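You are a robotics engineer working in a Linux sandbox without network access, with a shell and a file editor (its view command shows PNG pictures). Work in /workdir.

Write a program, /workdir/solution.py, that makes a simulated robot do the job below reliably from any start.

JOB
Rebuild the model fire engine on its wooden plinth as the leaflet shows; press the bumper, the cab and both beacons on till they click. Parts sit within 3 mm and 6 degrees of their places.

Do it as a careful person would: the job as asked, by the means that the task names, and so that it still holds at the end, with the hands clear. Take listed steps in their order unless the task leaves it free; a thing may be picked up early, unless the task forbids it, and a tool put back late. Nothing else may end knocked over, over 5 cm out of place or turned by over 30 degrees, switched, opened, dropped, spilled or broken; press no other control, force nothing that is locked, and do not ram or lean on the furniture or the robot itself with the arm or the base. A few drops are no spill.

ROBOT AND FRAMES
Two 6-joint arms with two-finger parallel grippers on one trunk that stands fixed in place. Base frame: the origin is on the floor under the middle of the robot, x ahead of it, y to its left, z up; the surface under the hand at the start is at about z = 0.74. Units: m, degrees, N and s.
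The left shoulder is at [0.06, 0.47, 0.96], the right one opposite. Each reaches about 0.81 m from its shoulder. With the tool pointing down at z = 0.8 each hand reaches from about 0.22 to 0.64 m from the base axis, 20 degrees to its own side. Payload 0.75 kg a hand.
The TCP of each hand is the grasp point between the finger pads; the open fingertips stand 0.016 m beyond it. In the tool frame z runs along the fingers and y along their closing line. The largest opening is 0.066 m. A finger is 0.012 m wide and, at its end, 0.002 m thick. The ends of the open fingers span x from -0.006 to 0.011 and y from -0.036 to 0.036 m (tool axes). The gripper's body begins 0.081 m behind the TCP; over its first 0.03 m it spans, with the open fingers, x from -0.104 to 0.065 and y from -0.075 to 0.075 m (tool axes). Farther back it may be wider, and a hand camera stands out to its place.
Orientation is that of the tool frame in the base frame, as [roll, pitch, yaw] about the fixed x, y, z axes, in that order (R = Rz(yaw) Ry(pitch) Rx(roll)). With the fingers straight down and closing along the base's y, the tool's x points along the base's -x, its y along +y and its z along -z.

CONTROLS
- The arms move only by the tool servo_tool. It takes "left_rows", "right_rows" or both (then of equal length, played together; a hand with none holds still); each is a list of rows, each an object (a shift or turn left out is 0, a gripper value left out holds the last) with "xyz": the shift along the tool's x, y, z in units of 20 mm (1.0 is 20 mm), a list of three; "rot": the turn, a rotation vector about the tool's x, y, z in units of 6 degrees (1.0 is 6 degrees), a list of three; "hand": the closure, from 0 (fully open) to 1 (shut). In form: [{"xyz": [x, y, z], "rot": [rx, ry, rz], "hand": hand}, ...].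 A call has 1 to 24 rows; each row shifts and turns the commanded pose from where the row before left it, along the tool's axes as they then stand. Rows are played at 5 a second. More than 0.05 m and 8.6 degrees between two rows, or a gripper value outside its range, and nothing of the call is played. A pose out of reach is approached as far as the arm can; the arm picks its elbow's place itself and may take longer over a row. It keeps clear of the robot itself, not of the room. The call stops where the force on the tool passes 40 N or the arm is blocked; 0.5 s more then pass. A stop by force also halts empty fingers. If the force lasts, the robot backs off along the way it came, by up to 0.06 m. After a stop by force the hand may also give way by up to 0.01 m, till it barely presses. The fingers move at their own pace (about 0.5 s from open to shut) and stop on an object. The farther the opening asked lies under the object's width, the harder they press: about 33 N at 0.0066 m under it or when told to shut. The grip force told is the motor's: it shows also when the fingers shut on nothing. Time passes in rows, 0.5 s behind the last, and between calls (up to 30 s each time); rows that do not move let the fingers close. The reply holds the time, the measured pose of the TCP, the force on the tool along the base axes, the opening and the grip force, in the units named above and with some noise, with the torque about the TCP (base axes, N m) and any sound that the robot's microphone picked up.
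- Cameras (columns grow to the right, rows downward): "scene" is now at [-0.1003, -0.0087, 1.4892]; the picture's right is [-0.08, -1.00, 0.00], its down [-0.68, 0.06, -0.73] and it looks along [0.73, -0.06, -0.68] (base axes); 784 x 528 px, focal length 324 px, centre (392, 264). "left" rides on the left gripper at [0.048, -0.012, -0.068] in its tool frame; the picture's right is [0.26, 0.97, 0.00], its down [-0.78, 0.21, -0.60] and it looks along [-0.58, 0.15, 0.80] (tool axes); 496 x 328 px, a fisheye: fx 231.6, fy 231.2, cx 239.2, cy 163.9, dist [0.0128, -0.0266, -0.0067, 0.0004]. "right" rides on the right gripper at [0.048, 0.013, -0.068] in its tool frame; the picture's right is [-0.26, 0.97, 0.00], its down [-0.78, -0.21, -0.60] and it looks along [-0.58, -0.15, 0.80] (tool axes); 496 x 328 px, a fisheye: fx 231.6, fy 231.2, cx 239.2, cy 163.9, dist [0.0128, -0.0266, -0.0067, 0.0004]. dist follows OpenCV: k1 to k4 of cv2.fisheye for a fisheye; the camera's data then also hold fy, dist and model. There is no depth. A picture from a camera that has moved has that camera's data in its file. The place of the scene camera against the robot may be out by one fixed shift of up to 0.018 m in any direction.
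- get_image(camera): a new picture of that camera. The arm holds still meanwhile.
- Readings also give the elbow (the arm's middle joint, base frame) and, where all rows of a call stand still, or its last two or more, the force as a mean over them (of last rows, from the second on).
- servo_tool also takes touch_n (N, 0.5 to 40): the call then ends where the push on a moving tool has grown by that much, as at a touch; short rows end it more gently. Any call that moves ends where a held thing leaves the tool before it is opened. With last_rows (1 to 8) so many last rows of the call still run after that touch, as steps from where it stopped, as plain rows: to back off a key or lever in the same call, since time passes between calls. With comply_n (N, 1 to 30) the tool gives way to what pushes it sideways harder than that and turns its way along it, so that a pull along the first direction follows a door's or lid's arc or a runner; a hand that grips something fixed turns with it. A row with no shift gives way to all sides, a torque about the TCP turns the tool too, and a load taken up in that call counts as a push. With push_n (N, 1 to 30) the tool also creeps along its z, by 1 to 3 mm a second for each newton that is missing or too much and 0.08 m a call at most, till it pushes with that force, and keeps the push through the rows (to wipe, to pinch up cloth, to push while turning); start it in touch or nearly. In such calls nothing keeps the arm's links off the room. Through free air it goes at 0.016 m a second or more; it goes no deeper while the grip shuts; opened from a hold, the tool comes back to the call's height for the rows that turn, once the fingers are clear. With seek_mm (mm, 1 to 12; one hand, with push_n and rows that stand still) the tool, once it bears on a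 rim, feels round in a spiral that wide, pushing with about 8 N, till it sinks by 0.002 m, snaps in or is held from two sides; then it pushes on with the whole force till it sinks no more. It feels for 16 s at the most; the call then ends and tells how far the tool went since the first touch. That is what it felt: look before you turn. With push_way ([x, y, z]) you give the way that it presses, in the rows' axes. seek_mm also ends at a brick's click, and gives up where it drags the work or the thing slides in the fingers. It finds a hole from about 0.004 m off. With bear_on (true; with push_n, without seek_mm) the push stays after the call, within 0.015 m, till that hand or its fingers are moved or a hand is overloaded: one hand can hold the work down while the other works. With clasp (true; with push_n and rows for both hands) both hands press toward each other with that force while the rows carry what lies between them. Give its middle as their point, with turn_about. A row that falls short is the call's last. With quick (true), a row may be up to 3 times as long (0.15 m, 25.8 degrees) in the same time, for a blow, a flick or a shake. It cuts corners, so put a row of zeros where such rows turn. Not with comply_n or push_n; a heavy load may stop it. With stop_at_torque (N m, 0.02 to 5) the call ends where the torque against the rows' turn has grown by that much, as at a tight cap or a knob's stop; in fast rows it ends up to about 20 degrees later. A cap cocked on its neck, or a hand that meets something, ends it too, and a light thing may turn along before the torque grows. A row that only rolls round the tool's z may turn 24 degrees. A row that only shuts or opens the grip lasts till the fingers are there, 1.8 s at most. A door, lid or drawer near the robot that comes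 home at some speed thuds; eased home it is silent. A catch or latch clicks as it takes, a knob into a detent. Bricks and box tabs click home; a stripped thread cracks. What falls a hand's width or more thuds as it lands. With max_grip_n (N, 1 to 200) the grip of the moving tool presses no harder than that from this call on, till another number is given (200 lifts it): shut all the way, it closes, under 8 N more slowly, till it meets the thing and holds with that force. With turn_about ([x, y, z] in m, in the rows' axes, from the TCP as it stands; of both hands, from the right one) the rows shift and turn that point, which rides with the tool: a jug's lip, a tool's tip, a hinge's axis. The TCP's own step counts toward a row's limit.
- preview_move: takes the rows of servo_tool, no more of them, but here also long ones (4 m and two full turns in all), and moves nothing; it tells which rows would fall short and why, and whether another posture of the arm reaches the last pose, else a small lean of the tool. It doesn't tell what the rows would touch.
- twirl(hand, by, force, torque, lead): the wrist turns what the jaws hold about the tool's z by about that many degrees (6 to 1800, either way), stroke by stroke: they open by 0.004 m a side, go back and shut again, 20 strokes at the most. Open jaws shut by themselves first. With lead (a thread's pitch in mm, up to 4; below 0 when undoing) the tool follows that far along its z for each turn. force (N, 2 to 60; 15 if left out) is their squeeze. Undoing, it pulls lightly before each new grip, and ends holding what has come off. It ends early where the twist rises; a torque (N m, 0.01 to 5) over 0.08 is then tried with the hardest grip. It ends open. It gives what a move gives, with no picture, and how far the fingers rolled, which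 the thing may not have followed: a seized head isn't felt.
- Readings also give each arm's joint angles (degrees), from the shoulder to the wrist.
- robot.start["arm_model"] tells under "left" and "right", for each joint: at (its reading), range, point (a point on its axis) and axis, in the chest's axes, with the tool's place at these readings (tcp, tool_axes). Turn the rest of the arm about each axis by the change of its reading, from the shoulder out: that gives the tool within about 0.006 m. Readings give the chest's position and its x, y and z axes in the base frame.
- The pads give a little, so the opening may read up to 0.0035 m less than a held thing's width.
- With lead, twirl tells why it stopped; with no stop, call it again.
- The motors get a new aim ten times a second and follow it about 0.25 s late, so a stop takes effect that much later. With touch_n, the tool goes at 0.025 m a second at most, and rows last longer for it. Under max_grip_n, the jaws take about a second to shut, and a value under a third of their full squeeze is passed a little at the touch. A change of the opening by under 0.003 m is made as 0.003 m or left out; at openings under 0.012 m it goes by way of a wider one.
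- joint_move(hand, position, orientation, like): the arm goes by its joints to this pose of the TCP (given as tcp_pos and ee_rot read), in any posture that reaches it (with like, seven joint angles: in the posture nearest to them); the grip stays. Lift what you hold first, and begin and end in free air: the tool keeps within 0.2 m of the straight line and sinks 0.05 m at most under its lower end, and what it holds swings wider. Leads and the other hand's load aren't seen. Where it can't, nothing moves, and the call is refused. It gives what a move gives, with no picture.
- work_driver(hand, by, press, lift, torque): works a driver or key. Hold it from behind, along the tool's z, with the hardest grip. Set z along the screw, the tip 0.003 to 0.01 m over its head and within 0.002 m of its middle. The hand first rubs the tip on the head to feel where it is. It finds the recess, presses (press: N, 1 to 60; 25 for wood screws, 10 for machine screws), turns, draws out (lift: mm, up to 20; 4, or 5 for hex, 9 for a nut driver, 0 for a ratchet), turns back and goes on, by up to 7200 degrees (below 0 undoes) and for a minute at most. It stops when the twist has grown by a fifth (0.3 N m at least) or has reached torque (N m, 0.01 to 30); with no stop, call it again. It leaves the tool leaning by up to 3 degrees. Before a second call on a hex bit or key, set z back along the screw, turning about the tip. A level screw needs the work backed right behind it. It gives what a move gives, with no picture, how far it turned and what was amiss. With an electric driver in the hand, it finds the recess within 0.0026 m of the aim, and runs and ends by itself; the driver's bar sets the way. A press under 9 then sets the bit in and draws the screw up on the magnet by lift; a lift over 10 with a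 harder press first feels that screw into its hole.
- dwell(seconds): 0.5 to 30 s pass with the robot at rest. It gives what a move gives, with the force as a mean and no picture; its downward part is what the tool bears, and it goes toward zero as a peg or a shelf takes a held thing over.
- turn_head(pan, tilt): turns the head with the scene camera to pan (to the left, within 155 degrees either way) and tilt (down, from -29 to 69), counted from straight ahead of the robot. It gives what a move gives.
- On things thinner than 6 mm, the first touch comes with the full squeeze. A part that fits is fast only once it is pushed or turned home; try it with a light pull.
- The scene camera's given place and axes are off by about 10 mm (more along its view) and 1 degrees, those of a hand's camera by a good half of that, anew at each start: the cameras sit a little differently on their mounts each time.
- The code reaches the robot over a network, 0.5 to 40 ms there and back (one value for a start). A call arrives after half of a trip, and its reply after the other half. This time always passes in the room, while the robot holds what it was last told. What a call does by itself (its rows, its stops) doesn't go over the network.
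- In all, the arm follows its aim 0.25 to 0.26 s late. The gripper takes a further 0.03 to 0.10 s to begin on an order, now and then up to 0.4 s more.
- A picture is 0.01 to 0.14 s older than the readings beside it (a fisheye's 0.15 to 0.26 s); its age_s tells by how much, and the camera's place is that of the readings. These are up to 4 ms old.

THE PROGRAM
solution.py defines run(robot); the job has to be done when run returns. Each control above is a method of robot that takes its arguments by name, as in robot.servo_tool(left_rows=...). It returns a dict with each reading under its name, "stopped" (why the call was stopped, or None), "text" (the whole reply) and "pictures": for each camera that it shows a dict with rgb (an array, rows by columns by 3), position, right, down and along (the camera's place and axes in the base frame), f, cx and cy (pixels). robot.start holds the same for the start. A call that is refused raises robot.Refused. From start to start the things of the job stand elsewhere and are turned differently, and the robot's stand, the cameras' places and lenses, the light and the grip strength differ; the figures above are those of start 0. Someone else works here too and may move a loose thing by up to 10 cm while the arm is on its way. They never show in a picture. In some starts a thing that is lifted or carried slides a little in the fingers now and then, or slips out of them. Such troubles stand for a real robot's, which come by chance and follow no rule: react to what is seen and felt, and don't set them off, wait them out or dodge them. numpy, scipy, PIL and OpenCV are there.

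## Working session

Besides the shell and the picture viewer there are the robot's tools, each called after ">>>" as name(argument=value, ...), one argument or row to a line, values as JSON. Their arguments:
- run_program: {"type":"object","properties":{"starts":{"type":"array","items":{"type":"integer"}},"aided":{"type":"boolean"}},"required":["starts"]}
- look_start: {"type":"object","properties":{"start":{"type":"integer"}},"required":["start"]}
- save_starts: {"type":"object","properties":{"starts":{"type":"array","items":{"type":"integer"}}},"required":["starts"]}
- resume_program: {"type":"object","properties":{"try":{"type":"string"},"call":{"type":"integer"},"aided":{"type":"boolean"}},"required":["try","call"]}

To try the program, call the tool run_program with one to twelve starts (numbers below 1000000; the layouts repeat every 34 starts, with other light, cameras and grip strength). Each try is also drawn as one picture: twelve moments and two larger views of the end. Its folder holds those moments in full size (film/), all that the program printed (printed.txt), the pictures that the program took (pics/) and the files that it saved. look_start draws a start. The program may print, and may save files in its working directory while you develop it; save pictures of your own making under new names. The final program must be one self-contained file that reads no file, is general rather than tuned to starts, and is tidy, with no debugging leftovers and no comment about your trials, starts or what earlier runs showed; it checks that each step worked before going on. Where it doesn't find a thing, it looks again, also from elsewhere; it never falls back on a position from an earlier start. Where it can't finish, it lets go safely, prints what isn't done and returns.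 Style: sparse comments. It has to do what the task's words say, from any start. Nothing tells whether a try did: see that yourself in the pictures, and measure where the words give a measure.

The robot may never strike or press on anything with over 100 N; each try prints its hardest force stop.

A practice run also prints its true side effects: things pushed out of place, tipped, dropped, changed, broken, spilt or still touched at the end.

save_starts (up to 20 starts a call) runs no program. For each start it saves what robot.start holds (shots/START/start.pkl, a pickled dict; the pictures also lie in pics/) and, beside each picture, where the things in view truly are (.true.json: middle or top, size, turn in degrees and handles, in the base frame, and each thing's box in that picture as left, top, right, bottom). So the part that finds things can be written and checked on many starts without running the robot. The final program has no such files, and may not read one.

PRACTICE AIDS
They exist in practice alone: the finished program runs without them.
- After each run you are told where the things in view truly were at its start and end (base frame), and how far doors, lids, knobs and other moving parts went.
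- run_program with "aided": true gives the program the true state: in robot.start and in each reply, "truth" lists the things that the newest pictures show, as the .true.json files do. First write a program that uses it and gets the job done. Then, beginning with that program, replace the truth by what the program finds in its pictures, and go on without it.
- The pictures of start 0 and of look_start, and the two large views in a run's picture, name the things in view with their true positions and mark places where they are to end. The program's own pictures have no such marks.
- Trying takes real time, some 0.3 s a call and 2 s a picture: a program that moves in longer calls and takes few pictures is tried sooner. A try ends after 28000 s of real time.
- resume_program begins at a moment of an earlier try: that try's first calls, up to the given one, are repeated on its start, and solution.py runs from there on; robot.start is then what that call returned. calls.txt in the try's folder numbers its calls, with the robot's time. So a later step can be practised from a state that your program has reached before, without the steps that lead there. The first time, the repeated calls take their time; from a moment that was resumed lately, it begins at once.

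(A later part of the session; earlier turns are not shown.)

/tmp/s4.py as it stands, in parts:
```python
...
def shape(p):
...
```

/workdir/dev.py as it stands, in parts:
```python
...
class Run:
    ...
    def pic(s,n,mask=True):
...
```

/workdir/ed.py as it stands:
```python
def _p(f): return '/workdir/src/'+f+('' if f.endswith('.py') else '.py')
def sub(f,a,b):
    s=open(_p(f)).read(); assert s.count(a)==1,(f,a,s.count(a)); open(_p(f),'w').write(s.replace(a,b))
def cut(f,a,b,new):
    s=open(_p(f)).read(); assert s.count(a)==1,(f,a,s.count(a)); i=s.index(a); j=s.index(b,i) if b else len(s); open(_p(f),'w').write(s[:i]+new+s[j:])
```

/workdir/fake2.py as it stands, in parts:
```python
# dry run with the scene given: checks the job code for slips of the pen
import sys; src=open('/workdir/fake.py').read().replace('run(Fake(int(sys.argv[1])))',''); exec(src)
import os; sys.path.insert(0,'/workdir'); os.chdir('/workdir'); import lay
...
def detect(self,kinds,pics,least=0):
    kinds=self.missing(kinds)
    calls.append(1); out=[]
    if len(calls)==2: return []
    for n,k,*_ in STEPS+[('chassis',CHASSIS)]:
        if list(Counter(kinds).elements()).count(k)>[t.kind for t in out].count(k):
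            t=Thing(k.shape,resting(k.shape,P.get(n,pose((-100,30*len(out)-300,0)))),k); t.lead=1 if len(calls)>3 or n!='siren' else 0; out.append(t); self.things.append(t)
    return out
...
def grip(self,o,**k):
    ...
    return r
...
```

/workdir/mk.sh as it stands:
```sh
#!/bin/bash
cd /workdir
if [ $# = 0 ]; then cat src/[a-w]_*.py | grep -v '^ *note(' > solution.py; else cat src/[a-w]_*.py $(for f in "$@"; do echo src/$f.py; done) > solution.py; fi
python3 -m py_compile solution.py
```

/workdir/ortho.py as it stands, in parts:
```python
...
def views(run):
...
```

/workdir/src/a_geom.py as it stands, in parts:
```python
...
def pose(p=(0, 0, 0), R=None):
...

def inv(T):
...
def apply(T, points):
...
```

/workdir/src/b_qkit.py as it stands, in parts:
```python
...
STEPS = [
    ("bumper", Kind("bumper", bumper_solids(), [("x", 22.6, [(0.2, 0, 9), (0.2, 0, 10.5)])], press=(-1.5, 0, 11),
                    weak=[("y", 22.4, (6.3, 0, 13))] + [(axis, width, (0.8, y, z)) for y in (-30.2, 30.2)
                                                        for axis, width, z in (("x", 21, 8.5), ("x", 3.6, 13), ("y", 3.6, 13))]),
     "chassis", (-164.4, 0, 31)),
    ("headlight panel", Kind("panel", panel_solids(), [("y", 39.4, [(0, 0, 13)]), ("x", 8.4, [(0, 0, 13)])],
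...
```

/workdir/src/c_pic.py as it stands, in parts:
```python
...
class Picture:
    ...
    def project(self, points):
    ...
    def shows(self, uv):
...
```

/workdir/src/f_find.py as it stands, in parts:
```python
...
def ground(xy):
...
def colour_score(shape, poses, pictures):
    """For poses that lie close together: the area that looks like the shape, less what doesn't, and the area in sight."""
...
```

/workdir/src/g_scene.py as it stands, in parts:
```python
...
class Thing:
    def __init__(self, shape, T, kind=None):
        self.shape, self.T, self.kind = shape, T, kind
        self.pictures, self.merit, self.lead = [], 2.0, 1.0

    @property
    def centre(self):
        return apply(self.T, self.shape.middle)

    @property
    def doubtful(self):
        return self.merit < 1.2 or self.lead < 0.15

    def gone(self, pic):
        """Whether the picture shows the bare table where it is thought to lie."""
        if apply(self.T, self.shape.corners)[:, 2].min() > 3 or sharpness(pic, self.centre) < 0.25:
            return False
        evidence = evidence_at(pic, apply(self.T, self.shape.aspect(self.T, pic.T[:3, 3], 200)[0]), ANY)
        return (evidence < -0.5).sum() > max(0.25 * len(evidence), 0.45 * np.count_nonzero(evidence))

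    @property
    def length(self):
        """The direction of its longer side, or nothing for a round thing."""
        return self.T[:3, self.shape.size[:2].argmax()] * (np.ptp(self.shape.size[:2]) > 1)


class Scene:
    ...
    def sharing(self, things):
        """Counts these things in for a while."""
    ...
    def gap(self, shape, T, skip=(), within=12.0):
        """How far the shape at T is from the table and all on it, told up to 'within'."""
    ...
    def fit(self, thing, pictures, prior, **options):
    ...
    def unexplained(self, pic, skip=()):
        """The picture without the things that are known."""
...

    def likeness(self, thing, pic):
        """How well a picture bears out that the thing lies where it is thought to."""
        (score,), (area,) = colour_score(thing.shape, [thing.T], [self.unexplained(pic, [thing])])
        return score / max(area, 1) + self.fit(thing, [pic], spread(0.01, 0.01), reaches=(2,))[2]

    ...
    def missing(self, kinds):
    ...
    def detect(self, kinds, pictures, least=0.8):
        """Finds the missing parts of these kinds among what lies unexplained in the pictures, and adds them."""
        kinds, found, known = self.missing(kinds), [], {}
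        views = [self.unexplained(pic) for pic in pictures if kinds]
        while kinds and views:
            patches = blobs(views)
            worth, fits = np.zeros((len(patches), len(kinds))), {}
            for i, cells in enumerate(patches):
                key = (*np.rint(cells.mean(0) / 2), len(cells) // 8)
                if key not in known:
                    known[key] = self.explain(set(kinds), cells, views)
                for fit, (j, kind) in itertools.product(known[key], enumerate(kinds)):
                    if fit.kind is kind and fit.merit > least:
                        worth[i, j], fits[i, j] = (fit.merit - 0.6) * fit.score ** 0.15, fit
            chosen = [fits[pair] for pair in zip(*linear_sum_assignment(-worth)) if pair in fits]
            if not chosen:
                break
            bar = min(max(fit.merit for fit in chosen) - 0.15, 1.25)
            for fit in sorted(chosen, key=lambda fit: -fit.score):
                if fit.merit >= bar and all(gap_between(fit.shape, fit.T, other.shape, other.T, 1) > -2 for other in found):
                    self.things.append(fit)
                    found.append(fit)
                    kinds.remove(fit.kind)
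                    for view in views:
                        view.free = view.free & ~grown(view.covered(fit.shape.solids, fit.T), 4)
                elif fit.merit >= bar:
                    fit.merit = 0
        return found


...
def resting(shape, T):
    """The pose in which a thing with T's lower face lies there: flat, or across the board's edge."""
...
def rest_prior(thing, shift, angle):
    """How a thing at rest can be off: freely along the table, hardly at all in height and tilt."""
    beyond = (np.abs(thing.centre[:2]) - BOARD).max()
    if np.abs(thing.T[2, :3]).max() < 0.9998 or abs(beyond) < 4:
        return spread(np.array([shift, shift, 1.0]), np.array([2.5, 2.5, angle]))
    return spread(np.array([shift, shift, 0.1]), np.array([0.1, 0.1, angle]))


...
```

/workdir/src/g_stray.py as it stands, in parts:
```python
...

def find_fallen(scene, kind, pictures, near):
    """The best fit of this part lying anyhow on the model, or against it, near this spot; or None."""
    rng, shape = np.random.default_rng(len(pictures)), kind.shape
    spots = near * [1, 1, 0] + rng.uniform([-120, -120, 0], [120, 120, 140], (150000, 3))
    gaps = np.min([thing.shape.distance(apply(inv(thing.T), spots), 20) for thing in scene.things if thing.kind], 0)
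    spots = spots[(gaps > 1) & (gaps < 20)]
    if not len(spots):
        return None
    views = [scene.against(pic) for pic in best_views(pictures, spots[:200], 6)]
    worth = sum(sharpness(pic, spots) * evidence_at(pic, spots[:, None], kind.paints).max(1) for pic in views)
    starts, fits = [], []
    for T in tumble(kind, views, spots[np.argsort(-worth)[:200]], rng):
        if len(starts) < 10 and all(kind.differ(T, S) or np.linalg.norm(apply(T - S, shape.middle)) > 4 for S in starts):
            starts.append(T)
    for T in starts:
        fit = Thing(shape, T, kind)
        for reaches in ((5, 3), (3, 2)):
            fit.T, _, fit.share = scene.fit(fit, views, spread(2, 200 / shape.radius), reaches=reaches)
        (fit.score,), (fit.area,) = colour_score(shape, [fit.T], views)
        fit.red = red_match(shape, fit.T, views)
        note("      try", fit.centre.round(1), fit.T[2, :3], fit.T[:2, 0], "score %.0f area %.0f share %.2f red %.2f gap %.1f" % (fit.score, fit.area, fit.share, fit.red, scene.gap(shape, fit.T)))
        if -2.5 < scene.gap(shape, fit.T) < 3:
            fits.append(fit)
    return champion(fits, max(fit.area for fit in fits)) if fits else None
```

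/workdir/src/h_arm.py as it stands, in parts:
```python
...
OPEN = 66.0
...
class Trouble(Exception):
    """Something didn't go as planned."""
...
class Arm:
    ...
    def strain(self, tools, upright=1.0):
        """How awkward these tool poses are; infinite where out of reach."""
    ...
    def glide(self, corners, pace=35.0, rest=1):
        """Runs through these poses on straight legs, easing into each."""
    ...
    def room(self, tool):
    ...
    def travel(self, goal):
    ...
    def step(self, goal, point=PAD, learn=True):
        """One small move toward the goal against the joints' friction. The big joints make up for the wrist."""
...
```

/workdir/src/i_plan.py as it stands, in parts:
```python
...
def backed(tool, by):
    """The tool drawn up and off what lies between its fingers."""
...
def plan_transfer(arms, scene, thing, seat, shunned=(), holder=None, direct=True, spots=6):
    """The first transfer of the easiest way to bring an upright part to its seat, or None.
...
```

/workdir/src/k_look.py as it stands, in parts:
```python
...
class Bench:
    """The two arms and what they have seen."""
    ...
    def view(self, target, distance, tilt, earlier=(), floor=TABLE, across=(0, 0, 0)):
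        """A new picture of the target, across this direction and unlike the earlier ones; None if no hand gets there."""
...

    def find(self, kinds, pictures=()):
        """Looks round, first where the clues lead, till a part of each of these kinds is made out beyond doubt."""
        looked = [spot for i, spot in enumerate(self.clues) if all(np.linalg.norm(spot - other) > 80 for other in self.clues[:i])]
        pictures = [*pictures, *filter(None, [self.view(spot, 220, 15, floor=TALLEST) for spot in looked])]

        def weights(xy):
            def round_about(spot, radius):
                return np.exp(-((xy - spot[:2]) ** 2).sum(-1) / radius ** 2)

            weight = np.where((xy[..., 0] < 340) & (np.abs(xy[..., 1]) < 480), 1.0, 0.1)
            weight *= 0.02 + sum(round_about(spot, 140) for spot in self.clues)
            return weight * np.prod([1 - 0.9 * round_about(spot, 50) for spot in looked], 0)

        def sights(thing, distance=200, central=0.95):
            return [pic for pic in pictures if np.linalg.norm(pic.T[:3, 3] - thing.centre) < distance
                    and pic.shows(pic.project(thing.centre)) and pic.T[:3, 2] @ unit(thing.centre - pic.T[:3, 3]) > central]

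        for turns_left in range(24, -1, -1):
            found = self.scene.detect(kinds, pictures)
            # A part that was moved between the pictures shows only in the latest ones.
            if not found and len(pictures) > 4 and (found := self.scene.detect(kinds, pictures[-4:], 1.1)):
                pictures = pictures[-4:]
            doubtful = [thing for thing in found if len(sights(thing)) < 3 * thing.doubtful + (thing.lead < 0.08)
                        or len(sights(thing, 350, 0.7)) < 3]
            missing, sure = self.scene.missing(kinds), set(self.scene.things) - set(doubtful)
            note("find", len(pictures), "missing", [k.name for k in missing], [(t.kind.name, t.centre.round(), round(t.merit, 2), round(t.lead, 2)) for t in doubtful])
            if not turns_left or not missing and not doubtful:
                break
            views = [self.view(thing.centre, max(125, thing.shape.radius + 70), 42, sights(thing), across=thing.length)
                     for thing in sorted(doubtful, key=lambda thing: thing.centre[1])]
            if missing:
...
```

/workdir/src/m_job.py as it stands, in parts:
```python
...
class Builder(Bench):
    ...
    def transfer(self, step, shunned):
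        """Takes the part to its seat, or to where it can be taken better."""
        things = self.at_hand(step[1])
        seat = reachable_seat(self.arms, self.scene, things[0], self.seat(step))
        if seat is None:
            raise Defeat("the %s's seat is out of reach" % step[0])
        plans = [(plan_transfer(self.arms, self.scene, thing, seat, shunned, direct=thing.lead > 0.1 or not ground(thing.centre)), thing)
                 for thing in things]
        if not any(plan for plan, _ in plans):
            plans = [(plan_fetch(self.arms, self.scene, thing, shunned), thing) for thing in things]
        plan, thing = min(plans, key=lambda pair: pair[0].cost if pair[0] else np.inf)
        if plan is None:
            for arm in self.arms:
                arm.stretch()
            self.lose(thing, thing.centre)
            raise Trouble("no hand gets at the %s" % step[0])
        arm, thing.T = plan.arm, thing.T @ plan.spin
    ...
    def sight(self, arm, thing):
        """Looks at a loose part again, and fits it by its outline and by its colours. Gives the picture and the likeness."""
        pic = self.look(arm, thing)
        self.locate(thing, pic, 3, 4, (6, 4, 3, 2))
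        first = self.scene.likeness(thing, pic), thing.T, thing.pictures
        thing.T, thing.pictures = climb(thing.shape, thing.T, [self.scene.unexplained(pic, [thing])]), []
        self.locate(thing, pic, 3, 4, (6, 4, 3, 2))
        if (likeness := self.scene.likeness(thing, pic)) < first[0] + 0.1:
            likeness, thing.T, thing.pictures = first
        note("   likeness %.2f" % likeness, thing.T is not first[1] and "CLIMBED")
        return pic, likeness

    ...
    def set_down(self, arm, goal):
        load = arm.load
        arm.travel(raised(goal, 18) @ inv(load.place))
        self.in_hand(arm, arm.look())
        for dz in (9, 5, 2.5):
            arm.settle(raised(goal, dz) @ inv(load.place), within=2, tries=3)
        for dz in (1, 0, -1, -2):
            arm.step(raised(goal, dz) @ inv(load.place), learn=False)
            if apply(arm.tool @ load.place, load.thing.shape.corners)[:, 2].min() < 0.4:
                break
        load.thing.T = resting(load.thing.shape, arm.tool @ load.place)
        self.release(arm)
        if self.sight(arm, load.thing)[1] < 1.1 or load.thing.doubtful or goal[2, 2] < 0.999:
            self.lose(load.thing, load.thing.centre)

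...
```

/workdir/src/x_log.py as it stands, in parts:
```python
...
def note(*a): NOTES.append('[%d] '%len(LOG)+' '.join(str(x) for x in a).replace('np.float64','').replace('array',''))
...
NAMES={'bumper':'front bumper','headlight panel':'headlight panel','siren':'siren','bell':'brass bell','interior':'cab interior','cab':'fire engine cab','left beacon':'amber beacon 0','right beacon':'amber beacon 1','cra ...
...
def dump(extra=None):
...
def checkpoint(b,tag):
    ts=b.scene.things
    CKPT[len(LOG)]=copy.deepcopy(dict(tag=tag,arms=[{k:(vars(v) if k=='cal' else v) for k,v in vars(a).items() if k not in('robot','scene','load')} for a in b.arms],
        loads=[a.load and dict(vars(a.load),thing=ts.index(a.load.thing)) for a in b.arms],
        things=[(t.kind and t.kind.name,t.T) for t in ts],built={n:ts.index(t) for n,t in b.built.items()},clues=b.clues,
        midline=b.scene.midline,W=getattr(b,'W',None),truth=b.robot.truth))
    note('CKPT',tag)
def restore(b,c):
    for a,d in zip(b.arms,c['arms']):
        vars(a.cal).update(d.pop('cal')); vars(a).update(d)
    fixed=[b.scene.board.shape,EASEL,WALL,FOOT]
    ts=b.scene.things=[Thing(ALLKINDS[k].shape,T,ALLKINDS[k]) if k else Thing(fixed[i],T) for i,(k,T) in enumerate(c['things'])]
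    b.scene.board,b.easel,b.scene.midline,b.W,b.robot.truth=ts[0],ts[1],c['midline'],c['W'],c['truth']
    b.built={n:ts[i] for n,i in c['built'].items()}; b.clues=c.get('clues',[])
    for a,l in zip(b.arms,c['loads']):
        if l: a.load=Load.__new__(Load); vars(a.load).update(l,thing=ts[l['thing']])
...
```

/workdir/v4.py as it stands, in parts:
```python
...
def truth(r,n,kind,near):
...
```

```bash
cd /workdir && cat > /tmp/e.py <<'E'
from ed import *
sub('g_stray','''def find_fallen(scene, kind, pictures, near):
    """The best fit of this part lying anyhow on the model, or against it, near this spot; or None."""''','''def find_fallen(scene, kind, pictures, near, reach):
    """The best fit of this part lying anyhow on the model, or against it, so near this spot; or None."""''')
sub('g_stray','''    spots = near * [1, 1, 0] + rng.uniform([-120, -120, 0], [120, 120, 140], (150000, 3))
''','''    spots = near + rng.uniform(-reach, reach, (200000, 3))
    spots = spots[spots[:, 2] > ground(spots)]
''')
sub('g_scene','''    @property
    def doubtful(self):''','''    @property
    def fallen(self):
        """Whether it lies on or against something else than the table."""
        return np.abs(resting(self.shape, self.T) - self.T)[2].max() > 2.5 or self.heaped

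    @property
    def doubtful(self):''') if 0 else 0
sub('g_scene','''        self.pictures, self.merit, self.lead = [], 2.0, 1.0
''','''        self.pictures, self.merit, self.lead, self.fallen = [], 2.0, 1.0, False
''')
sub('g_stray','''        fit = Thing(shape, T, kind)
''','''        fit = Thing(shape, T, kind)
        fit.fallen, fit.pictures = True, [view.whole for view in views[:3]]
''')
sub('g_scene','''        (score,), (area,) = colour_score(thing.shape, [thing.T], [self.unexplained(pic, [thing])])
''','''        (score,), (area,) = colour_score(thing.shape, [thing.T], [self.view_of(thing, pic)])
''')
sub('g_scene','''    def likeness(self, thing, pic):''','''    def view_of(self, thing, pic):
        return (self.against if thing.fallen else self.unexplained)(pic, [thing])

    def likeness(self, thing, pic):''')
sub('m_job','''[self.scene.unexplained(pic, [thing])]), []''','''[self.scene.view_of(thing, pic)]), []''')
sub('g_scene','''    if np.abs(thing.T[2, :3]).max() < 0.9998 or abs(beyond) < 4:''','''    if thing.fallen or np.abs(thing.T[2, :3]).max() < 0.9998 or abs(beyond) < 4:''')
sub('g_scene','''                    if fit.kind is kind and fit.merit > least:''','''                    if fit.kind is kind and fit.merit > least and self.gap(fit.shape, fit.T, within=1) > -6:''')
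sub('k_look','''    def find(self, kinds, pictures=()):''','''    def salvage(self, kinds, along):
        """Looks from all round for parts that have fallen onto the model, this far along it."""
        spot, pictures = apply(self.built["chassis"].T, (along, 0, 50)), []
        floor = max(apply(thing.T, thing.shape.corners)[:, 2].max() for thing in self.built.values()) + 35
        for tilt in (10, 40, 40, 40):
            pictures += filter(None, [self.view(spot, 190, tilt, pictures, floor)])
        for kind in kinds if pictures else ():
            thing, closer = find_fallen(self.scene, kind, pictures, spot, 130), []
            note("   SALVAGE", kind.name, [p.n for p in pictures], thing and (thing.centre, thing.T[2, :3], thing.merit, thing.lead))
            if not thing or thing.merit < 0.6:
                continue
            with self.scene.sharing([thing]):
                for tilt in (20, 45, 45, 45):
                    closer += filter(None, [self.view(thing.centre, max(115, kind.shape.radius + 50), tilt, closer, across=thing.length / 2)])
            thing = find_fallen(self.scene, kind, pictures + closer, thing.centre, kind.shape.radius + 10)
            note("   SALVAGE closer", kind.name, [p.n for p in closer], thing and (thing.centre, thing.T[2, :3], thing.merit, thing.lead))
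            if thing and thing.merit > 0.9:
                self.scene.things.append(thing)

    def find(self, kinds, pictures=()):''')
sub('k_look','''        for turns_left in range(24, -1, -1):
            found = self.scene.detect(kinds, pictures)
''','''        # Where along the model to look for what stays missing, by the turns that are left then.
        salvages = {14: -130, 12: 130, 10: 0} if self.built else {}
        for x, y, _ in (apply(inv(self.built["chassis"].T), clue) for clue in self.clues):
            if abs(x) < 240 and abs(y) < 110:
                salvages[23] = np.clip(x, -150, 150)
        for turns_left in range(24, -1, -1):
            found = self.scene.detect(kinds, pictures)
''')
sub('k_look','''            doubtful = [thing for thing in found if''','''            if turns_left in salvages and self.scene.missing(kinds):
                self.salvage(self.scene.missing(kinds), salvages[turns_left])
            doubtful = [thing for thing in found if''')
sub('m_job','''        plans = [(plan_transfer(self.arms, self.scene, thing, seat, shunned, direct=thing.lead > 0.1 or not ground(thing.centre)), thing)
                 for thing in things]
''','''        plans = [(plan_transfer(self.arms, self.scene, thing, seat, shunned, direct=thing.lead > 0.1 or not ground(thing.centre)), thing)
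                 for thing in things if not thing.fallen]
''')
sub('m_job','''        if self.sight(arm, load.thing)[1] < 1.1 or load.thing.doubtful or goal[2, 2] < 0.999:
''','''        if load.thing.fallen or load.thing.doubtful or goal[2, 2] < 0.999 or self.sight(arm, load.thing)[1] < 1.1:
''')
sub('x_log','''        things=[(t.kind and t.kind.name,t.T) for t in ts],''','''        things=[(t.kind and t.kind.name,t.T) for t in ts],fallen=[t.fallen for t in ts],''')
sub('x_log','''    b.built={n:ts[i]''','''    for t,f in zip(ts,c.get('fallen',[])): t.fallen=f
    b.built={n:ts[i]''')
E
./py /tmp/e.py; cat > src/y2.py <<'E'
# chaos: let each part fall once near its seat
DONE=set(); RNG=np.random.default_rng(); DROPS=[]
_insert=Builder.insert
def insert(self,arm,step,goal):
    if step[0] in DONE or RNG.random()>CHANCE: return _insert(self,arm,step,goal)
    DONE.add(step[0])
    for _ in range(20):
        h=RNG.uniform(12,65); d=RNG.normal(0,3+h/6,2); tool=pose((*d,h))@goal@inv(arm.load.place)
        if arm.strain(tool)<np.inf and arm.room(tool)>4: break
    arm.travel(tool); load=arm.load; arm.load=None; arm.grip(min(arm.width+8,OPEN)); arm.glide([backed(arm.tool,45)],pace=15); arm.grip(0); arm.load=load
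    note('DROP',step[0],h,d); raise Trouble('the %s slipped out'%step[0])
Builder.insert=insert
_salvage=Bench.salvage
def salvage(self,kinds,along):
    n=self.robot.n; things=[(t.kind.name,t.T) for t in self.scene.things if t.kind]; was=list(self.scene.things); _salvage(self,kinds,along)
    tr={k.name:[t for nm,t in self.robot.truth.items() if nm.startswith(NAMES[next(s[0] for s in STEPS if s[1] is k)].rstrip(' 01'))] for k in kinds}
    for k,ts in tr.items(): note('   TRUE',k,[(apply(self.W,np.array(t['centre'])*1000).round(1),t.get('tilt',0)) for t in ts])
    DROPS.append(dict(kinds=[k.name for k in kinds],along=along,pics=list(range(n+1,self.robot.n+1)),things=things,truth=tr,found=[(t.kind.name,t.T) for t in self.scene.things if t not in was]))
    pickle.dump(DROPS,open('drops.pkl','wb'))
Bench.salvage=salvage
CHANCE=0.5
E
./mk.sh x_log y2 && timeout 250 ./py fake2.py 2 2>&1 | tail -3; grep -E "DROP|SALV|TROUBLE|Trace|Error" /tmp/fk/notes.txt | head -14 | cut -c1-200
```

```text
No click was heard from the beacon.
No click was heard from the beacon.
built 16 calls 2091 pictures 355 troubles [' bumper the bumper slipped out', ' headlight panel the headlight panel slipped out', ' interior the interior slipped out', ' right beacon the right beacon slipped out', ' ladder the ladder slipped out', ' locker the locker slipped out', ' main boom the main boom slipped out', ' basket boom the basket boom slipped out']
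[164] DROP bumper 37.20906016730979 [-2.36 15.89]
[164] TROUBLE bumper the bumper slipped out
[398] DROP headlight panel 43.2803491212647 [-1.54  8.45]
[398] TROUBLE headlight panel the headlight panel slipped out
[590] DROP interior 57.738770015590575 [ 17.23 -14.11]
[590] TROUBLE interior the interior slipped out
[1132] DROP right beacon 52.31301567085851 [-15.8  -2.9]
[1132] TROUBLE right beacon the right beacon slipped out
[1503] DROP ladder 26.718025466145754 [-15.42   0.87]
[1503] TROUBLE ladder the ladder slipped out
[1591] DROP locker 52.74350880943643 [ -9.65 -14.87]
[1591] TROUBLE locker the locker slipped out
[1734] DROP main boom 47.90217912866655 [ 4.19 -5.73]
[1734] TROUBLE main boom the main boom slipped out
```

```bash
cd /workdir && sed -e "s/if len(calls)==2: return \[\]/if len(calls) in (2,5,6,7): return []/" fake2.py > /tmp/fake3.py && sed -i 's/^CHANCE=.*/CHANCE=1/' src/y2.py && ./mk.sh x_log y2 && timeout 280 ./py /tmp/fake3.py 2 2>&1 | tail -3 | cut -c1-200; grep -E "DROP|SALV|TROUBLE|Trace|Error|TRUE" /tmp/fk/notes.txt | head -8 | cut -c1-200; sed -i 's/^CHANCE=.*/CHANCE=0.5/' src/y2.py && ./mk.sh x_log y2
```

```text
No click was heard from the beacon.
No click was heard from the beacon.
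built 16 calls 2450 pictures 407 troubles [' bumper the bumper slipped out', ' headlight panel the headlight panel slipped out', ' siren the siren slipped out', ' bell the bell slipped out', ' interio
[168] DROP bumper 29.950484656121382 [-8.21  1.4 ]
[168] TROUBLE bumper the bumper slipped out
[402] DROP headlight panel 39.51528014999605 [ 11.93 -16.52]
[402] TROUBLE headlight panel the headlight panel slipped out
[493] DROP siren 42.04495533779128 [-14.4    9.21]
[493] TROUBLE siren the siren slipped out
[582] DROP bell 40.10726250083052 [-12.69  -6.12]
[582] TROUBLE bell the bell slipped out
```

```bash
cd /workdir && sed -e "s/if len(calls)==2: return \[\]/if len(calls)==2 or any('DROP' in n for n in NOTES) and not any('SALV' in n for n in NOTES): return []/" fake2.py | sed -e 's/^run(Fake/del STEPS[2:]; ns["CHANCE"]=1\nrun(Fake/' > /tmp/fake3.py && timeout 280 ./py /tmp/fake3.py 2 2>&1 | tail -8 | cut -c1-200; grep -E "DROP|SALV|TROUBLE|Trace|Error|TRUE" /tmp/fk/notes.txt | head -8 | cut -c1-200
```

```text
    self.salvage(self.scene.missing(kinds), salvages[turns_left])
    ~~~~~~~~~~~~^^^^^^^^^^^^^^^^^^^^^^^^^^^^^^^^^^^^^^^^^^^^^^^^^
  File "solution.py", line 2761, in salvage
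    tr={k.name:[t for nm,t in self.robot.truth.items() if nm.startswith(NAMES[next(s[0] for s in STEPS if s[1] is k)].rstrip(' 01'))] for k in kinds}
                                                                              ~~~~^^^^^^^^^^^^^^^^^^^^^^^^^^^^^^^^^^
StopIteration

built 0 calls 231 pictures 64 troubles []
[147]    SALVAGE siren [37, 38, 39, 40] None
[147]    SALVAGE bell [37, 38, 39, 40] (([20.15, 32.66, 63.8 ]), ([-0.32, -0.66, -0.68]), (1.23376111042335), 1)
[161]    SALVAGE closer bell [41, 42, 43, 44] None
[161]    SALVAGE interior [37, 38, 39, 40] None
[161]    SALVAGE cab [37, 38, 39, 40] None
[161]    SALVAGE beacon [37, 38, 39, 40] None
[161]    SALVAGE beacon [37, 38, 39, 40] None
[161]    SALVAGE cover [37, 38, 39, 40] (([97.87, 88.33, 72.46]), ([ 0.07, -0.4 ,  0.91]), (1.1749414255335893), (0.06716779964246444))
```

>>> run_program(
  starts=[147,148,149,150],
  aided=true,
)

```text
start 147: the program ran to its end; ended at 1434 s after 642 calls; force stops 0; side effects: none; picture: runs/038_start147/film.png
truly, at the start (base frame, m): fire engine chassis middle [0.507, -0.07, 0.784], turned -91.0 degrees; headlight panel middle [0.6, 0.034, 0.757], turned -179.0 degrees; siren middle [0.587, 0.194, 0.758], turned 152.0 degrees; cab interior middle [0.315, 0.172, 0.765], turned -73.0 degrees; engine cover middle [0.326, 0.062, 0.761], turned -106.0 degrees; tool locker middle [0.602, -0.421, 0.755], turned 171.0 degrees; yellow ladder middle [0.487, -0.365, 0.755], turned -88.0 degrees; boom cradle middle [0.292, -0.272, 0.767], turned -41.0 degrees; boom turret middle [0.495, -0.464, 0.764], turned -130.0 degrees; main boom middle [0.397, -0.074, 0.758], turned -88.0 degrees; basket boom middle [0.327, -0.083, 0.754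], turned -90.0 degrees; rescue basket middle [0.339, -0.427, 0.76], turned 33.0 degrees; front bumper middle [0.559, 0.308, 0.756], turned 55.0 degrees; fire engine cab middle [0.412, 0.39, 0.776], turned -101.0 degrees; amber beacon middle [0.461, 0.2, 0.755], turned -5.0 degrees; amber beacon middle [0.432, 0.167, 0.755], turned -87.0 degrees
truly, at the end (base frame, m): fire engine chassis middle [0.507, -0.07, 0.784], turned -91.0 degrees; headlight panel middle [0.512, 0.075, 0.793], turned -91.0 degrees; brass bell middle [0.593, 0.133, 0.756], turned 89.0 degrees; siren middle [0.587, 0.194, 0.758], turned 152.0 degrees; cab interior middle [0.315, 0.172, 0.765], turned -73.0 degrees; engine cover middle [0.379, 0.055, 0.761], turned -103.0 degrees; tool locker middle [0.602, -0.421, 0.755], turned 171.0 degrees; yellow ladder middle [0.487, -0.365, 0.755], turned -88.0 degrees; boom cradle middle [0.292, -0.272, 0.767], turned -41.0 degrees; boom turret middle [0.495, -0.464, 0.764], turned -130.0 degrees; main boom middle [0.397, -0.074, 0.758], turned -88.0 degrees; basket boom middle [0.327, -0.083, 0.754], turned -90.0 degrees; rescue basket middle [0.339, -0.427, 0.76], turned 33.0 degrees; front bumper middle [0.509, 0.094, 0.788], turned -91.0 degrees; fire engine cab middle [0.412, 0.39, 0.776], turned -101.0 degrees; amber beacon middle [0.461, 0.2, 0.755], turned -5.0 degrees
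Stopped: the panel is nowhere to be seen. Not done: headlight panel, siren, bell, interior, cab, left beacon, right beacon, engine cover, cradle, ladder, locker, turret, main boom, basket boom, basket.
built 1 calls 642 pictures 143 troubles [' headlight panel the headlight panel slipped out']

start 148: the program ran to its end; ended at 1503 s after 637 calls; force stops 0; side effects: none; picture: runs/038_start148/film.png
truly, at the start (base frame, m): fire engine chassis middle [0.498, -0.038, 0.784], turned -90.0 degrees; headlight panel middle [0.556, 0.343, 0.757], turned 154.0 degrees; brass bell middle [0.521, 0.267, 0.756], turned -155.0 degrees; siren middle [0.591, 0.27, 0.758], turned -54.0 degrees; cab interior middle [0.339, 0.19, 0.765], turned -169.0 degrees; engine cover middle [0.43, 0.201, 0.761], turned 134.0 degrees; tool locker middle [0.494, -0.358, 0.755], turned 136.0 degrees; yellow ladder middle [0.709, -0.344, 0.747], turned -141.0 degrees; boom cradle middle [0.363, -0.171, 0.767], turned 29.0 degrees; boom turret middle [0.296, -0.3, 0.764], turned -44.0 degrees; main boom middle [0.388, -0.043, 0.758], turned -87.0 degrees; basket boom middle [0.318, -0.053, 0.754], turned -89.0 degrees; rescue basket middle [0.355, -0.442, 0.76], turned 152.0 degrees; front bumper middle [0.565, 0.211, 0.756], turned 131.0 degrees; fire engine cab middle [0.481, 0.386, 0.778], turned 88.0 degrees; amber beacon middle [0.335, 0.334, 0.755], turned -23.0 degrees
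truly, at the end (base frame, m): fire engine chassis middle [0.498, -0.038, 0.784], turned -90.0 degrees; headlight panel middle [0.497, 0.12, 0.8], turned -90.0 degrees; brass bell middle [0.521, 0.267, 0.756], turned -155.0 degrees; siren middle [0.334, 0.111, 0.755], turned 27.0 degrees; cab interior middle [0.339, 0.19, 0.765], turned -169.0 degrees; engine cover middle [0.43, 0.201, 0.761], turned 134.0 degrees; tool locker middle [0.494, -0.358, 0.755], turned 136.0 degrees; yellow ladder middle [0.709, -0.344, 0.747], turned -141.0 degrees; boom cradle middle [0.363, -0.171, 0.767], turned 29.0 degrees; boom turret middle [0.296, -0.3, 0.764], turned -44.0 degrees; main boom middle [0.388, -0.043, 0.758], turned -87.0 degrees; basket boom middle [0.318, -0.053, 0.754], turned -89.0 degrees; rescue basket middle [0.355, -0.442, 0.76], turned 152.0 degrees; front bumper middle [0.498, 0.126, 0.788], turned -90.0 degrees; fire engine cab middle [0.481, 0.386, 0.778], turned 88.0 degrees; amber beacon middle [0.335, 0.334, 0.755], turned -23.0 degrees
Stopped: the siren is nowhere to be seen. Not done: siren, bell, interior, cab, left beacon, right beacon, engine cover, cradle, ladder, locker, turret, main boom, basket boom, basket.
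built 2 calls 637 pictures 144 troubles [' siren the siren slipped out']

start 149: the program ran to its end; ended at 467 s after 243 calls; force stops 0; side effects: none; picture: runs/038_start149/film.png
truly, at the start (base frame, m): fire engine chassis middle [0.512, -0.039, 0.784], turned -91.0 degrees; headlight panel middle [0.498, 0.24, 0.757], turned -114.0 degrees; brass bell middle [0.603, 0.246, 0.756], turned 107.0 degrees; siren middle [0.544, 0.335, 0.758], turned -41.0 degrees; cab interior middle [0.363, 0.195, 0.765], turned -16.0 degrees; engine cover middle [0.454, 0.358, 0.761], turned 159.0 degrees; tool locker middle [0.533, -0.388, 0.755], turned -90.0 degrees; yellow ladder middle [0.492, -0.404, 0.755], turned 103.0 degrees; boom cradle middle [0.339, -0.007, 0.767], turned -97.0 degrees; boom turret middle [0.346, -0.134, 0.764], turned -167.0 degrees; main boom middle [0.426, -0.05, 0.758], turned 88.0 degrees; basket boom middle [0.316, -0.292, 0.754], turned -80.0 degrees; rescue basket middle [0.401, -0.345, 0.76], turned -177.0 degrees; front bumper middle [0.596, -0.077, 0.756], turned 174.0 degrees; fire engine cab middle [0.581, 0.393, 0.778], turned 3.0 degrees; amber beacon middle [0.294, 0.22, 0.755], turned 93.0 degrees
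truly, at the end (base frame, m): fire engine chassis middle [0.512, -0.039, 0.784], turned -91.0 degrees; headlight panel middle [0.498, 0.24, 0.757], turned -114.0 degrees; brass bell middle [0.603, 0.246, 0.756], turned 107.0 degrees; siren middle [0.544, 0.335, 0.758], turned -41.0 degrees; cab interior middle [0.363, 0.195, 0.765], turned -16.0 degrees; engine cover middle [0.454, 0.358, 0.761], turned 159.0 degrees; tool locker middle [0.533, -0.388, 0.755], turned -90.0 degrees; yellow ladder middle [0.492, -0.404, 0.755], turned 103.0 degrees; boom cradle middle [0.339, -0.007, 0.767], turned -97.0 degrees; boom turret middle [0.346, -0.134, 0.764], turned -167.0 degrees; main boom middle [0.426, -0.05, 0.758], turned 88.0 degrees; basket boom middle [0.316, -0.292, 0.754], turned -80.0 degrees; rescue basket middle [0.401, -0.345, 0.76], turned -177.0 degrees; front bumper middle [0.513, 0.154, 0.777], turned -159.0 degrees; fire engine cab middle [0.581, 0.393, 0.778], turned 3.0 degrees; amber beacon middle [0.294, 0.22, 0.755], turned 93.0 degrees
 T in tumble(kind, views, spots[np.argsort(-worth)[:200]], rng):
             ~~~~~~^^^^^^^^^^^^^^^^^^^^^^^^^^^^^^^^^^^^^^^^^^^^^^^^^^^
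  File "solution.py", line 1489, in tumble
    scores = tumbled_scores(shape, turns, centres, views)
  File "solution.py", line 1474, in tumbled_scores
    points, paints, areas = all_aspects(shape)
                            ~~~~~~~~~~~^^^^^^^
  File "solution.py", line 1468, in all_aspects
    rows.append((points[i] - shape.middle, paints[i], each * len(points) / count))
                 ~~~~~~^^^
IndexError: index 0 is out of bounds for axis 0 with size 0

built 0 calls 243 pictures 54 troubles [' bumper the bumper slipped out']

start 150: the program ran to its end; ended at 2246 s after 1331 calls; force stops 0; side effects: none; picture: runs/038_start150/film.png
truly, at the start (base frame, m): fire engine chassis middle [0.507, -0.036, 0.784], turned -91.0 degrees; headlight panel middle [0.542, 0.289, 0.757], turned -12.0 degrees; siren middle [0.593, 0.219, 0.758], turned -129.0 degrees; cab interior middle [0.372, 0.214, 0.765], turned 149.0 degrees; engine cover middle [0.527, 0.368, 0.761], turned 78.0 degrees; tool locker middle [0.544, -0.304, 0.755], turned -173.0 degrees; yellow ladder middle [0.594, -0.412, 0.752], turned 167.0 degrees; boom cradle middle [0.337, -0.129, 0.767], turned 126.0 degrees; boom turret middle [0.402, -0.278, 0.764], turned -91.0 degrees; main boom middle [0.445, -0.346, 0.758], turned -91.0 degrees; basket boom middle [0.338, -0.32, 0.754], turned 89.0 degrees; rescue basket middle [0.4, -0.443, 0.76], turned 163.0 degrees; front bumper middle [0.632, 0.302, 0.754], turned 119.0 degrees; fire engine cab middle [0.435, 0.306, 0.778], turned -82.0 degrees; amber beacon middle [0.309, -0.007, 0.755], turned 103.0 degrees; amber beacon middle [0.284, 0.151, 0.755], turned -159.0 degrees
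truly, at the end (base frame, m): fire engine chassis middle [0.507, -0.036, 0.784], turned -91.0 degrees; headlight panel middle [0.511, 0.122, 0.8], turned -91.0 degrees; siren middle [0.481, 0.127, 0.8], turned -92.0 degrees; cab interior middle [0.51, 0.086, 0.801], turned -91.0 degrees; engine cover middle [0.527, 0.368, 0.761], turned 78.0 degrees; tool locker middle [0.544, -0.304, 0.755], turned -173.0 degrees; yellow ladder middle [0.594, -0.412, 0.752], turned 167.0 degrees; boom cradle middle [0.337, -0.129, 0.767], turned 126.0 degrees; boom turret middle [0.402, -0.279, 0.764], turned -91.0 degrees; main boom middle [0.445, -0.346, 0.758], turned -91.0 degrees; basket boom middle [0.338, -0.32, 0.754], turned 89.0 degrees; rescue basket middle [0.4, -0.444, 0.76], turned 163.0 degrees; front bumper middle [0.511, 0.128, 0.788], turned -91.0 degrees; fire engine cab middle [0.51, 0.077, 0.814], turned -91.0 degrees; amber beacon middle [0.494, 0.087, 0.845], turned 111.0 degrees; amber beacon middle [0.52, 0.079, 0.845], turned 19.0 degrees
Stopped: the beacon is nowhere to be seen. Not done: right beacon, engine cover, cradle, ladder, locker, turret, main boom, basket boom, basket.
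built 7 calls 1331 pictures 209 troubles [' siren the siren slipped out', ' bell the bell slipped out', ' right beacon the right beacon slipped out']
```

```bash
cd /workdir; for s in 147 148 149 150; do echo == $s; grep -E "DROP|SALV|TRUE|TROUBLE|found" runs/038_start$s/notes.txt | sed -n '/DROP/,$p' | head -14 | cut -c1-200; done
```

```text
== 147
[282] DROP headlight panel 46.95504001921385 [  1.66 -12.99]
[282] TROUBLE headlight panel the headlight panel slipped out
[300]    SALVAGE panel [53, 54, 55, 56] (([ 75.76, 145.38,  45.84]), ([0.01, 0.  , 1.  ]), (0.7859810626564272), (0.053152887435493325))
[314]    SALVAGE closer panel [57, 58, 59, 60] (([ 75.17, 145.75,  46.44]), ([0.02, 0.  , 1.  ]), (0.786153140303537), (0.25063063905435246))
[314]    TRUE panel [(([ 75.2, 145.3,  45.2]), 0)]
[365]    SALVAGE panel [70, 71, 72, 73] None
[365]    TRUE panel [(([ 75.2, 145.3,  45.2]), 0)]
[372]    TRUE panel [(([ 75.2, 145.3,  45.2]), 0)]
[378]    TRUE panel [(([ 75.2, 145.3,  45.2]), 0)]
[479]    SALVAGE panel [98, 99, 100, 101] None
[479]    TRUE panel [(([ 75.2, 145.3,  45.2]), 0)]
[486]    TRUE panel [(([ 75.2, 145.3,  45.2]), 0)]
[493]    TRUE panel [(([ 75.2, 145.3,  45.2]), 0)]
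[585]    SALVAGE panel [126, 127, 128, 129] None
== 148
[302] DROP siren 15.589467782321954 [-4.14 -0.39]
[302] TROUBLE siren the siren slipped out
[320]    SALVAGE siren [58, 59, 60, 61] (([42.2 , 77.67, 55.32]), ([ 0.8 , -0.6 ,  0.05]), (0.32112117883770097), (0.010568223565614765))
[320]    TRUE siren [(([-91.6, 149.5,   7.3]), 90)]
[365]    SALVAGE siren [71, 72, 73, 74] None
[365]    TRUE siren [(([-91.6, 149.5,   7.3]), 90)]
[372]    TRUE siren [(([-91.6, 149.5,   7.3]), 90)]
[378]    TRUE siren [(([-91.6, 149.5,   7.3]), 90)]
[469]    SALVAGE siren [99, 100, 101, 102] None
[469]    TRUE siren [(([-91.6, 149.5,   7.3]), 90)]
[483]    TRUE siren [(([-91.6, 149.5,   7.3]), 90)]
[580]    SALVAGE siren [127, 128, 129, 130] None
[580]    TRUE siren [(([-91.6, 149.5,   7.3]), 90)]
[589]    TRUE siren [(([-91.6, 149.5,   7.3]), 90)]
== 149
[225] DROP bumper 61.84859806363835 [ 2.37 -0.21]
[225] TROUBLE bumper the bumper slipped out
== 150
[374] DROP siren 50.32768810689852 [-3.07 20.75]
[374] TROUBLE siren the siren slipped out
[390]    SALVAGE siren [69, 70, 71, 72] (([ 37.58, 184.9 ,  28.87]), ([-0.  , -0.32,  0.95]), (1.0488434068667012), (0.0011838490709289665))
[404]    SALVAGE closer siren [73, 74, 75, 76] (([ 39.05, 185.01,  27.75]), ([0.01, 0.02, 1.  ]), (1.1179328975991387), (0.39435628502774495))
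[404]    TRUE siren [(([ 39. , 184.2,  28.3]), 0)]
[404]    found siren [ 39. 185.  28.] 1.12 0.39 TRUTH [-0.1 -0.8  0.5] yaw 0 tilt 0/1
[454]    found siren [-80. 101.   9.] 1.07 0.50 TRUTH [ 1.1 -1.   0.8] yaw -1 tilt 0/0
[545] DROP bell 35.38313888602168 [-8.84  0.88]
[545] TROUBLE bell the bell slipped out
[557]    found bell [ 79. 221.   6.] 1.33 0.28 TRUTH [-0.  -0.5 -0. ] yaw -74 tilt 100/90
[611]    found bell [-118.  -34.    8.] 1.53 0.37 TRUTH [ 1.2 -0.3 -0.1] yaw 176 tilt 0/0
[1027] DROP right beacon 30.633830977624843 [-4.39 -5.6 ]
[1027] TROUBLE right beacon the right beacon slipped out
[1031]    TRUE beacon [(([ 56.3, 122.6,  97.3]), 0), (([-155. ,  181.9,    7.3]), 0)]
```

```bash
cd /workdir && cat > v4.py <<'E'
# crops round a world point from the pictures that see it best: v4.py run x y z from to
from dev import *
r=Run(sys.argv[1].replace('_','_start')); p=np.array(sys.argv[2:5],float); ns=[n for n in range(int(sys.argv[5]),int(sys.argv[6])+1) if n in r.shots]
S=int(os.environ.get('S',40)); N=int(os.environ.get('N',8)); ims=[]
pics=[r.pic(n) for n in ns]; pics=[q for q in pics if q.shows(q.project(p))]
pics=sorted(sorted(pics,key=lambda q:np.linalg.norm(q.T[:3,3]-p))[:N],key=lambda q:q.n)
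for q in pics:
    u,v=q.project(p).astype(int); im=np.pad((255*np.clip(q.rgb/255*1.15,0,1)**.7).astype(np.uint8),((S,S),(S,S),(0,0)))[v:v+2*S,u:u+2*S]
    im=cv2.resize(im,(320,320),interpolation=cv2.INTER_CUBIC); cv2.putText(im,str(q.n),(4,18),0,.6,(255,255,0),1); ims.append(im)
ims+=[0*ims[0]]*(-len(ims)%4)
cv2.imwrite('v/a.png',np.vstack([np.hstack(ims[i:i+4]) for i in range(0,len(ims),4)])[:,:,::-1]); print([q.n for q in pics])
E
S=25 ./py v4.py 038_148 -91.6 149.5 7 56 144; grep -E "find |looked" runs/038_start148/notes.txt | sed -n '8,30p' | cut -c1-150
```

```text
[65, 66, 68, 104, 105, 134, 135, 137]
[143] find 34 missing ['beacon'] [('siren', ([167., 309.,   9.]), (1.19), (0.68))]
[152]    looked at [-184.  374.   -3.]
[152] find 36 missing [] []
[152]    find took 58 s
[303] find 0 missing ['siren'] []
[306]    looked at [-40. 156.   5.]
[320] find 1 missing ['siren'] []
[324]    looked at [ 88. 256.   5.]
[324] find 2 missing ['siren'] []
[327]    looked at [172. 166.  -3.]
[327] find 3 missing ['siren'] []
[330]    looked at [-106.  140.    5.]
[330] find 4 missing [] [('siren', ([-90., 150.,   9.]), (0.98), (0.11))]
[333] find 5 missing [] [('siren', ([-91., 151.,   9.]), (0.83), (0.02))]
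[337] find 6 missing ['siren'] []
[341]    looked at [-88. 152.   5.]
[341] find 7 missing [] [('siren', ([-91., 151.,   9.]), (0.82), (0.01))]
[344] find 8 missing ['siren'] []
[348]    looked at [210. 214.  -3.]
[348] find 9 missing ['siren'] []
[351]    looked at [144.  28.   5.]
[365] find 10 missing ['siren'] []
[369]    looked at [-184.  182.   -3.]
```

View /workdir/v/a.png

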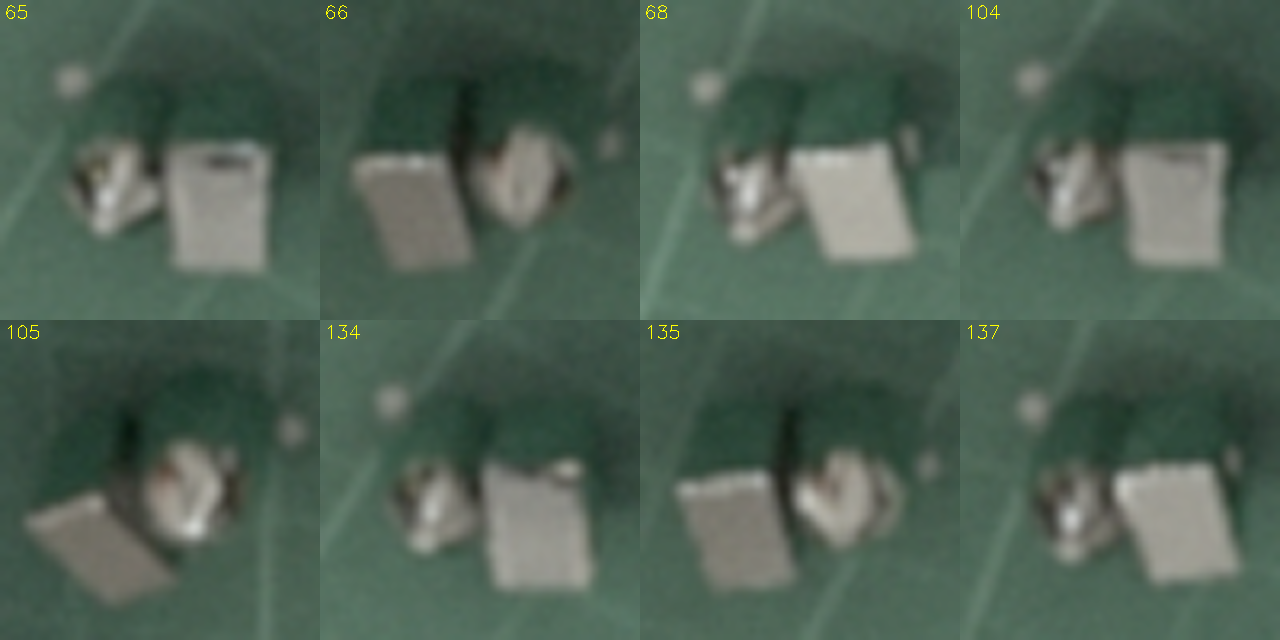

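```bash
cd /workdir && grep -n "\.cast(\|MIRROR\|\.aspect(" src/*.py | cut -c1-170; cat r7.py | head -40
```

```text
src/a_geom.py:185:        return depth, np.where((paint == MIRROR) & (normal @ up > 0.7), CHROME, paint), normal
src/a_geom.py:190:        return self.cast(eye, d / length[:, None])[0] < length - 0.3
src/a_geom.py:204:            depth, paint, _ = self.cast(eye, rays, T[2, :3])
src/b_prim.py:6:MIRROR = -2  # flat chrome, which looks like the ground before it unless it faces up
src/b_qkit.py:38:    return [prism(MIRROR, ((-11.1, 0.01), (-8.3, 38.1), (11.5, 38.1)), (0, 10.9)),
src/b_qkit.py:49:    return [block(MIRROR, (-5.2, 6.4), 5.8, (0, 7)), lathe(RED, (0, 0, 13.3), ((4, -7.5), (5, -6)), 0),
src/b_qkit.py:151:        self.round, self.paints = symmetry == ROUND, np.unique(np.where(paints == MIRROR, CHROME, paints))
src/b_qkit.py:180:            depths, _, normals = zip(*(self.shape.cast(point - way * reach, way[None]) for way in (line, -line)))
src/e_load.py:27:        depths = thing.shape.cast(eye, rays[some])[0]
src/f_find.py:130:                points, paint, area = shape.aspect(T, eye, 80)
src/f_find.py:146:        points, paints, each = shape.aspect(poses[0], pic.T[:3, 3], 400)
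src/f_find.py:157:        points, paints, _ = shape.aspect(T, pic.T[:3, 3], 400)
src/g_scene.py:22:        evidence = evidence_at(pic, apply(self.T, self.shape.aspect(self.T, pic.T[:3, 3], 200)[0]), ANY)
src/g_scene.py:77:        own, *others = (shape.cast(apply(inv(T), eye), rays @ T[:3, :3])[0]
src/g_scene.py:125:            depth, paint, _ = shape.cast(apply(inv(T), eye), rays @ T[:3, :3], T[2, :3])
src/g_scene.py:133:        view.depth[view.free], expected[view.free] = self.cast(pic.T[:3, 3], pic.ray(pic.pixels[view.free]) @ pic.T[:3, :3].T, [
src/g_scene.py:137:        usual = np.max([np.where(grown((expected == paint) | (expected == MIRROR), 2), logs[paint], -9) for paint in LOOKS], 0)
src/g_scene.py:148:        a, b = (self.cast(eye, rays, others + [(thing.shape, T)] * (T is not None))[1] for T in (A, B))
src/g_stray.py:13:        points, paints, each = shape.aspect(np.eye(4), shape.middle + sight, 2 * count)
from dev import *
def note(*a): pass
for d in sys.argv[1:]:
    r=Run(d); notes=open(r.d+'/notes.txt').read().split('\n'); out=[]
    mats={s:Arm.__new__(Arm) for s in ('left','right')}
    for a in mats.values(): a.mats=[]
    for n in range(3,22,3):
        if n in r.shots: p=r.pic(n); mats[p.side].appraise(p)
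    seen=set()
    for l in notes:
        if ' SITS ' not in l: continue
        n=int([w for w in l.split() if w.isdigit()][0]); name=l.split('SITS ')[1].split(' %d '%n)[0]
        pic=r.pic(n); mats[pic.side].appraise(pic); b=Builder.__new__(Builder); b.scene=scene_at(r,n)
        t=max((t for t in b.scene.things if t.kind and t.kind.name==name),key=lambda t:round(t.centre[2]/20)*1000-np.linalg.norm(pic.project(t.centre)-pic.centre))
        lead,there,off=b.judge(t,pic,() if name in seen else t.kind.mistakes); seen.add(name)
        if lead<.3 or there<.15: out.append('%s#%d %.2f/%.2f'%(name,n,lead,there))
    print(d,out,flush=True)
```

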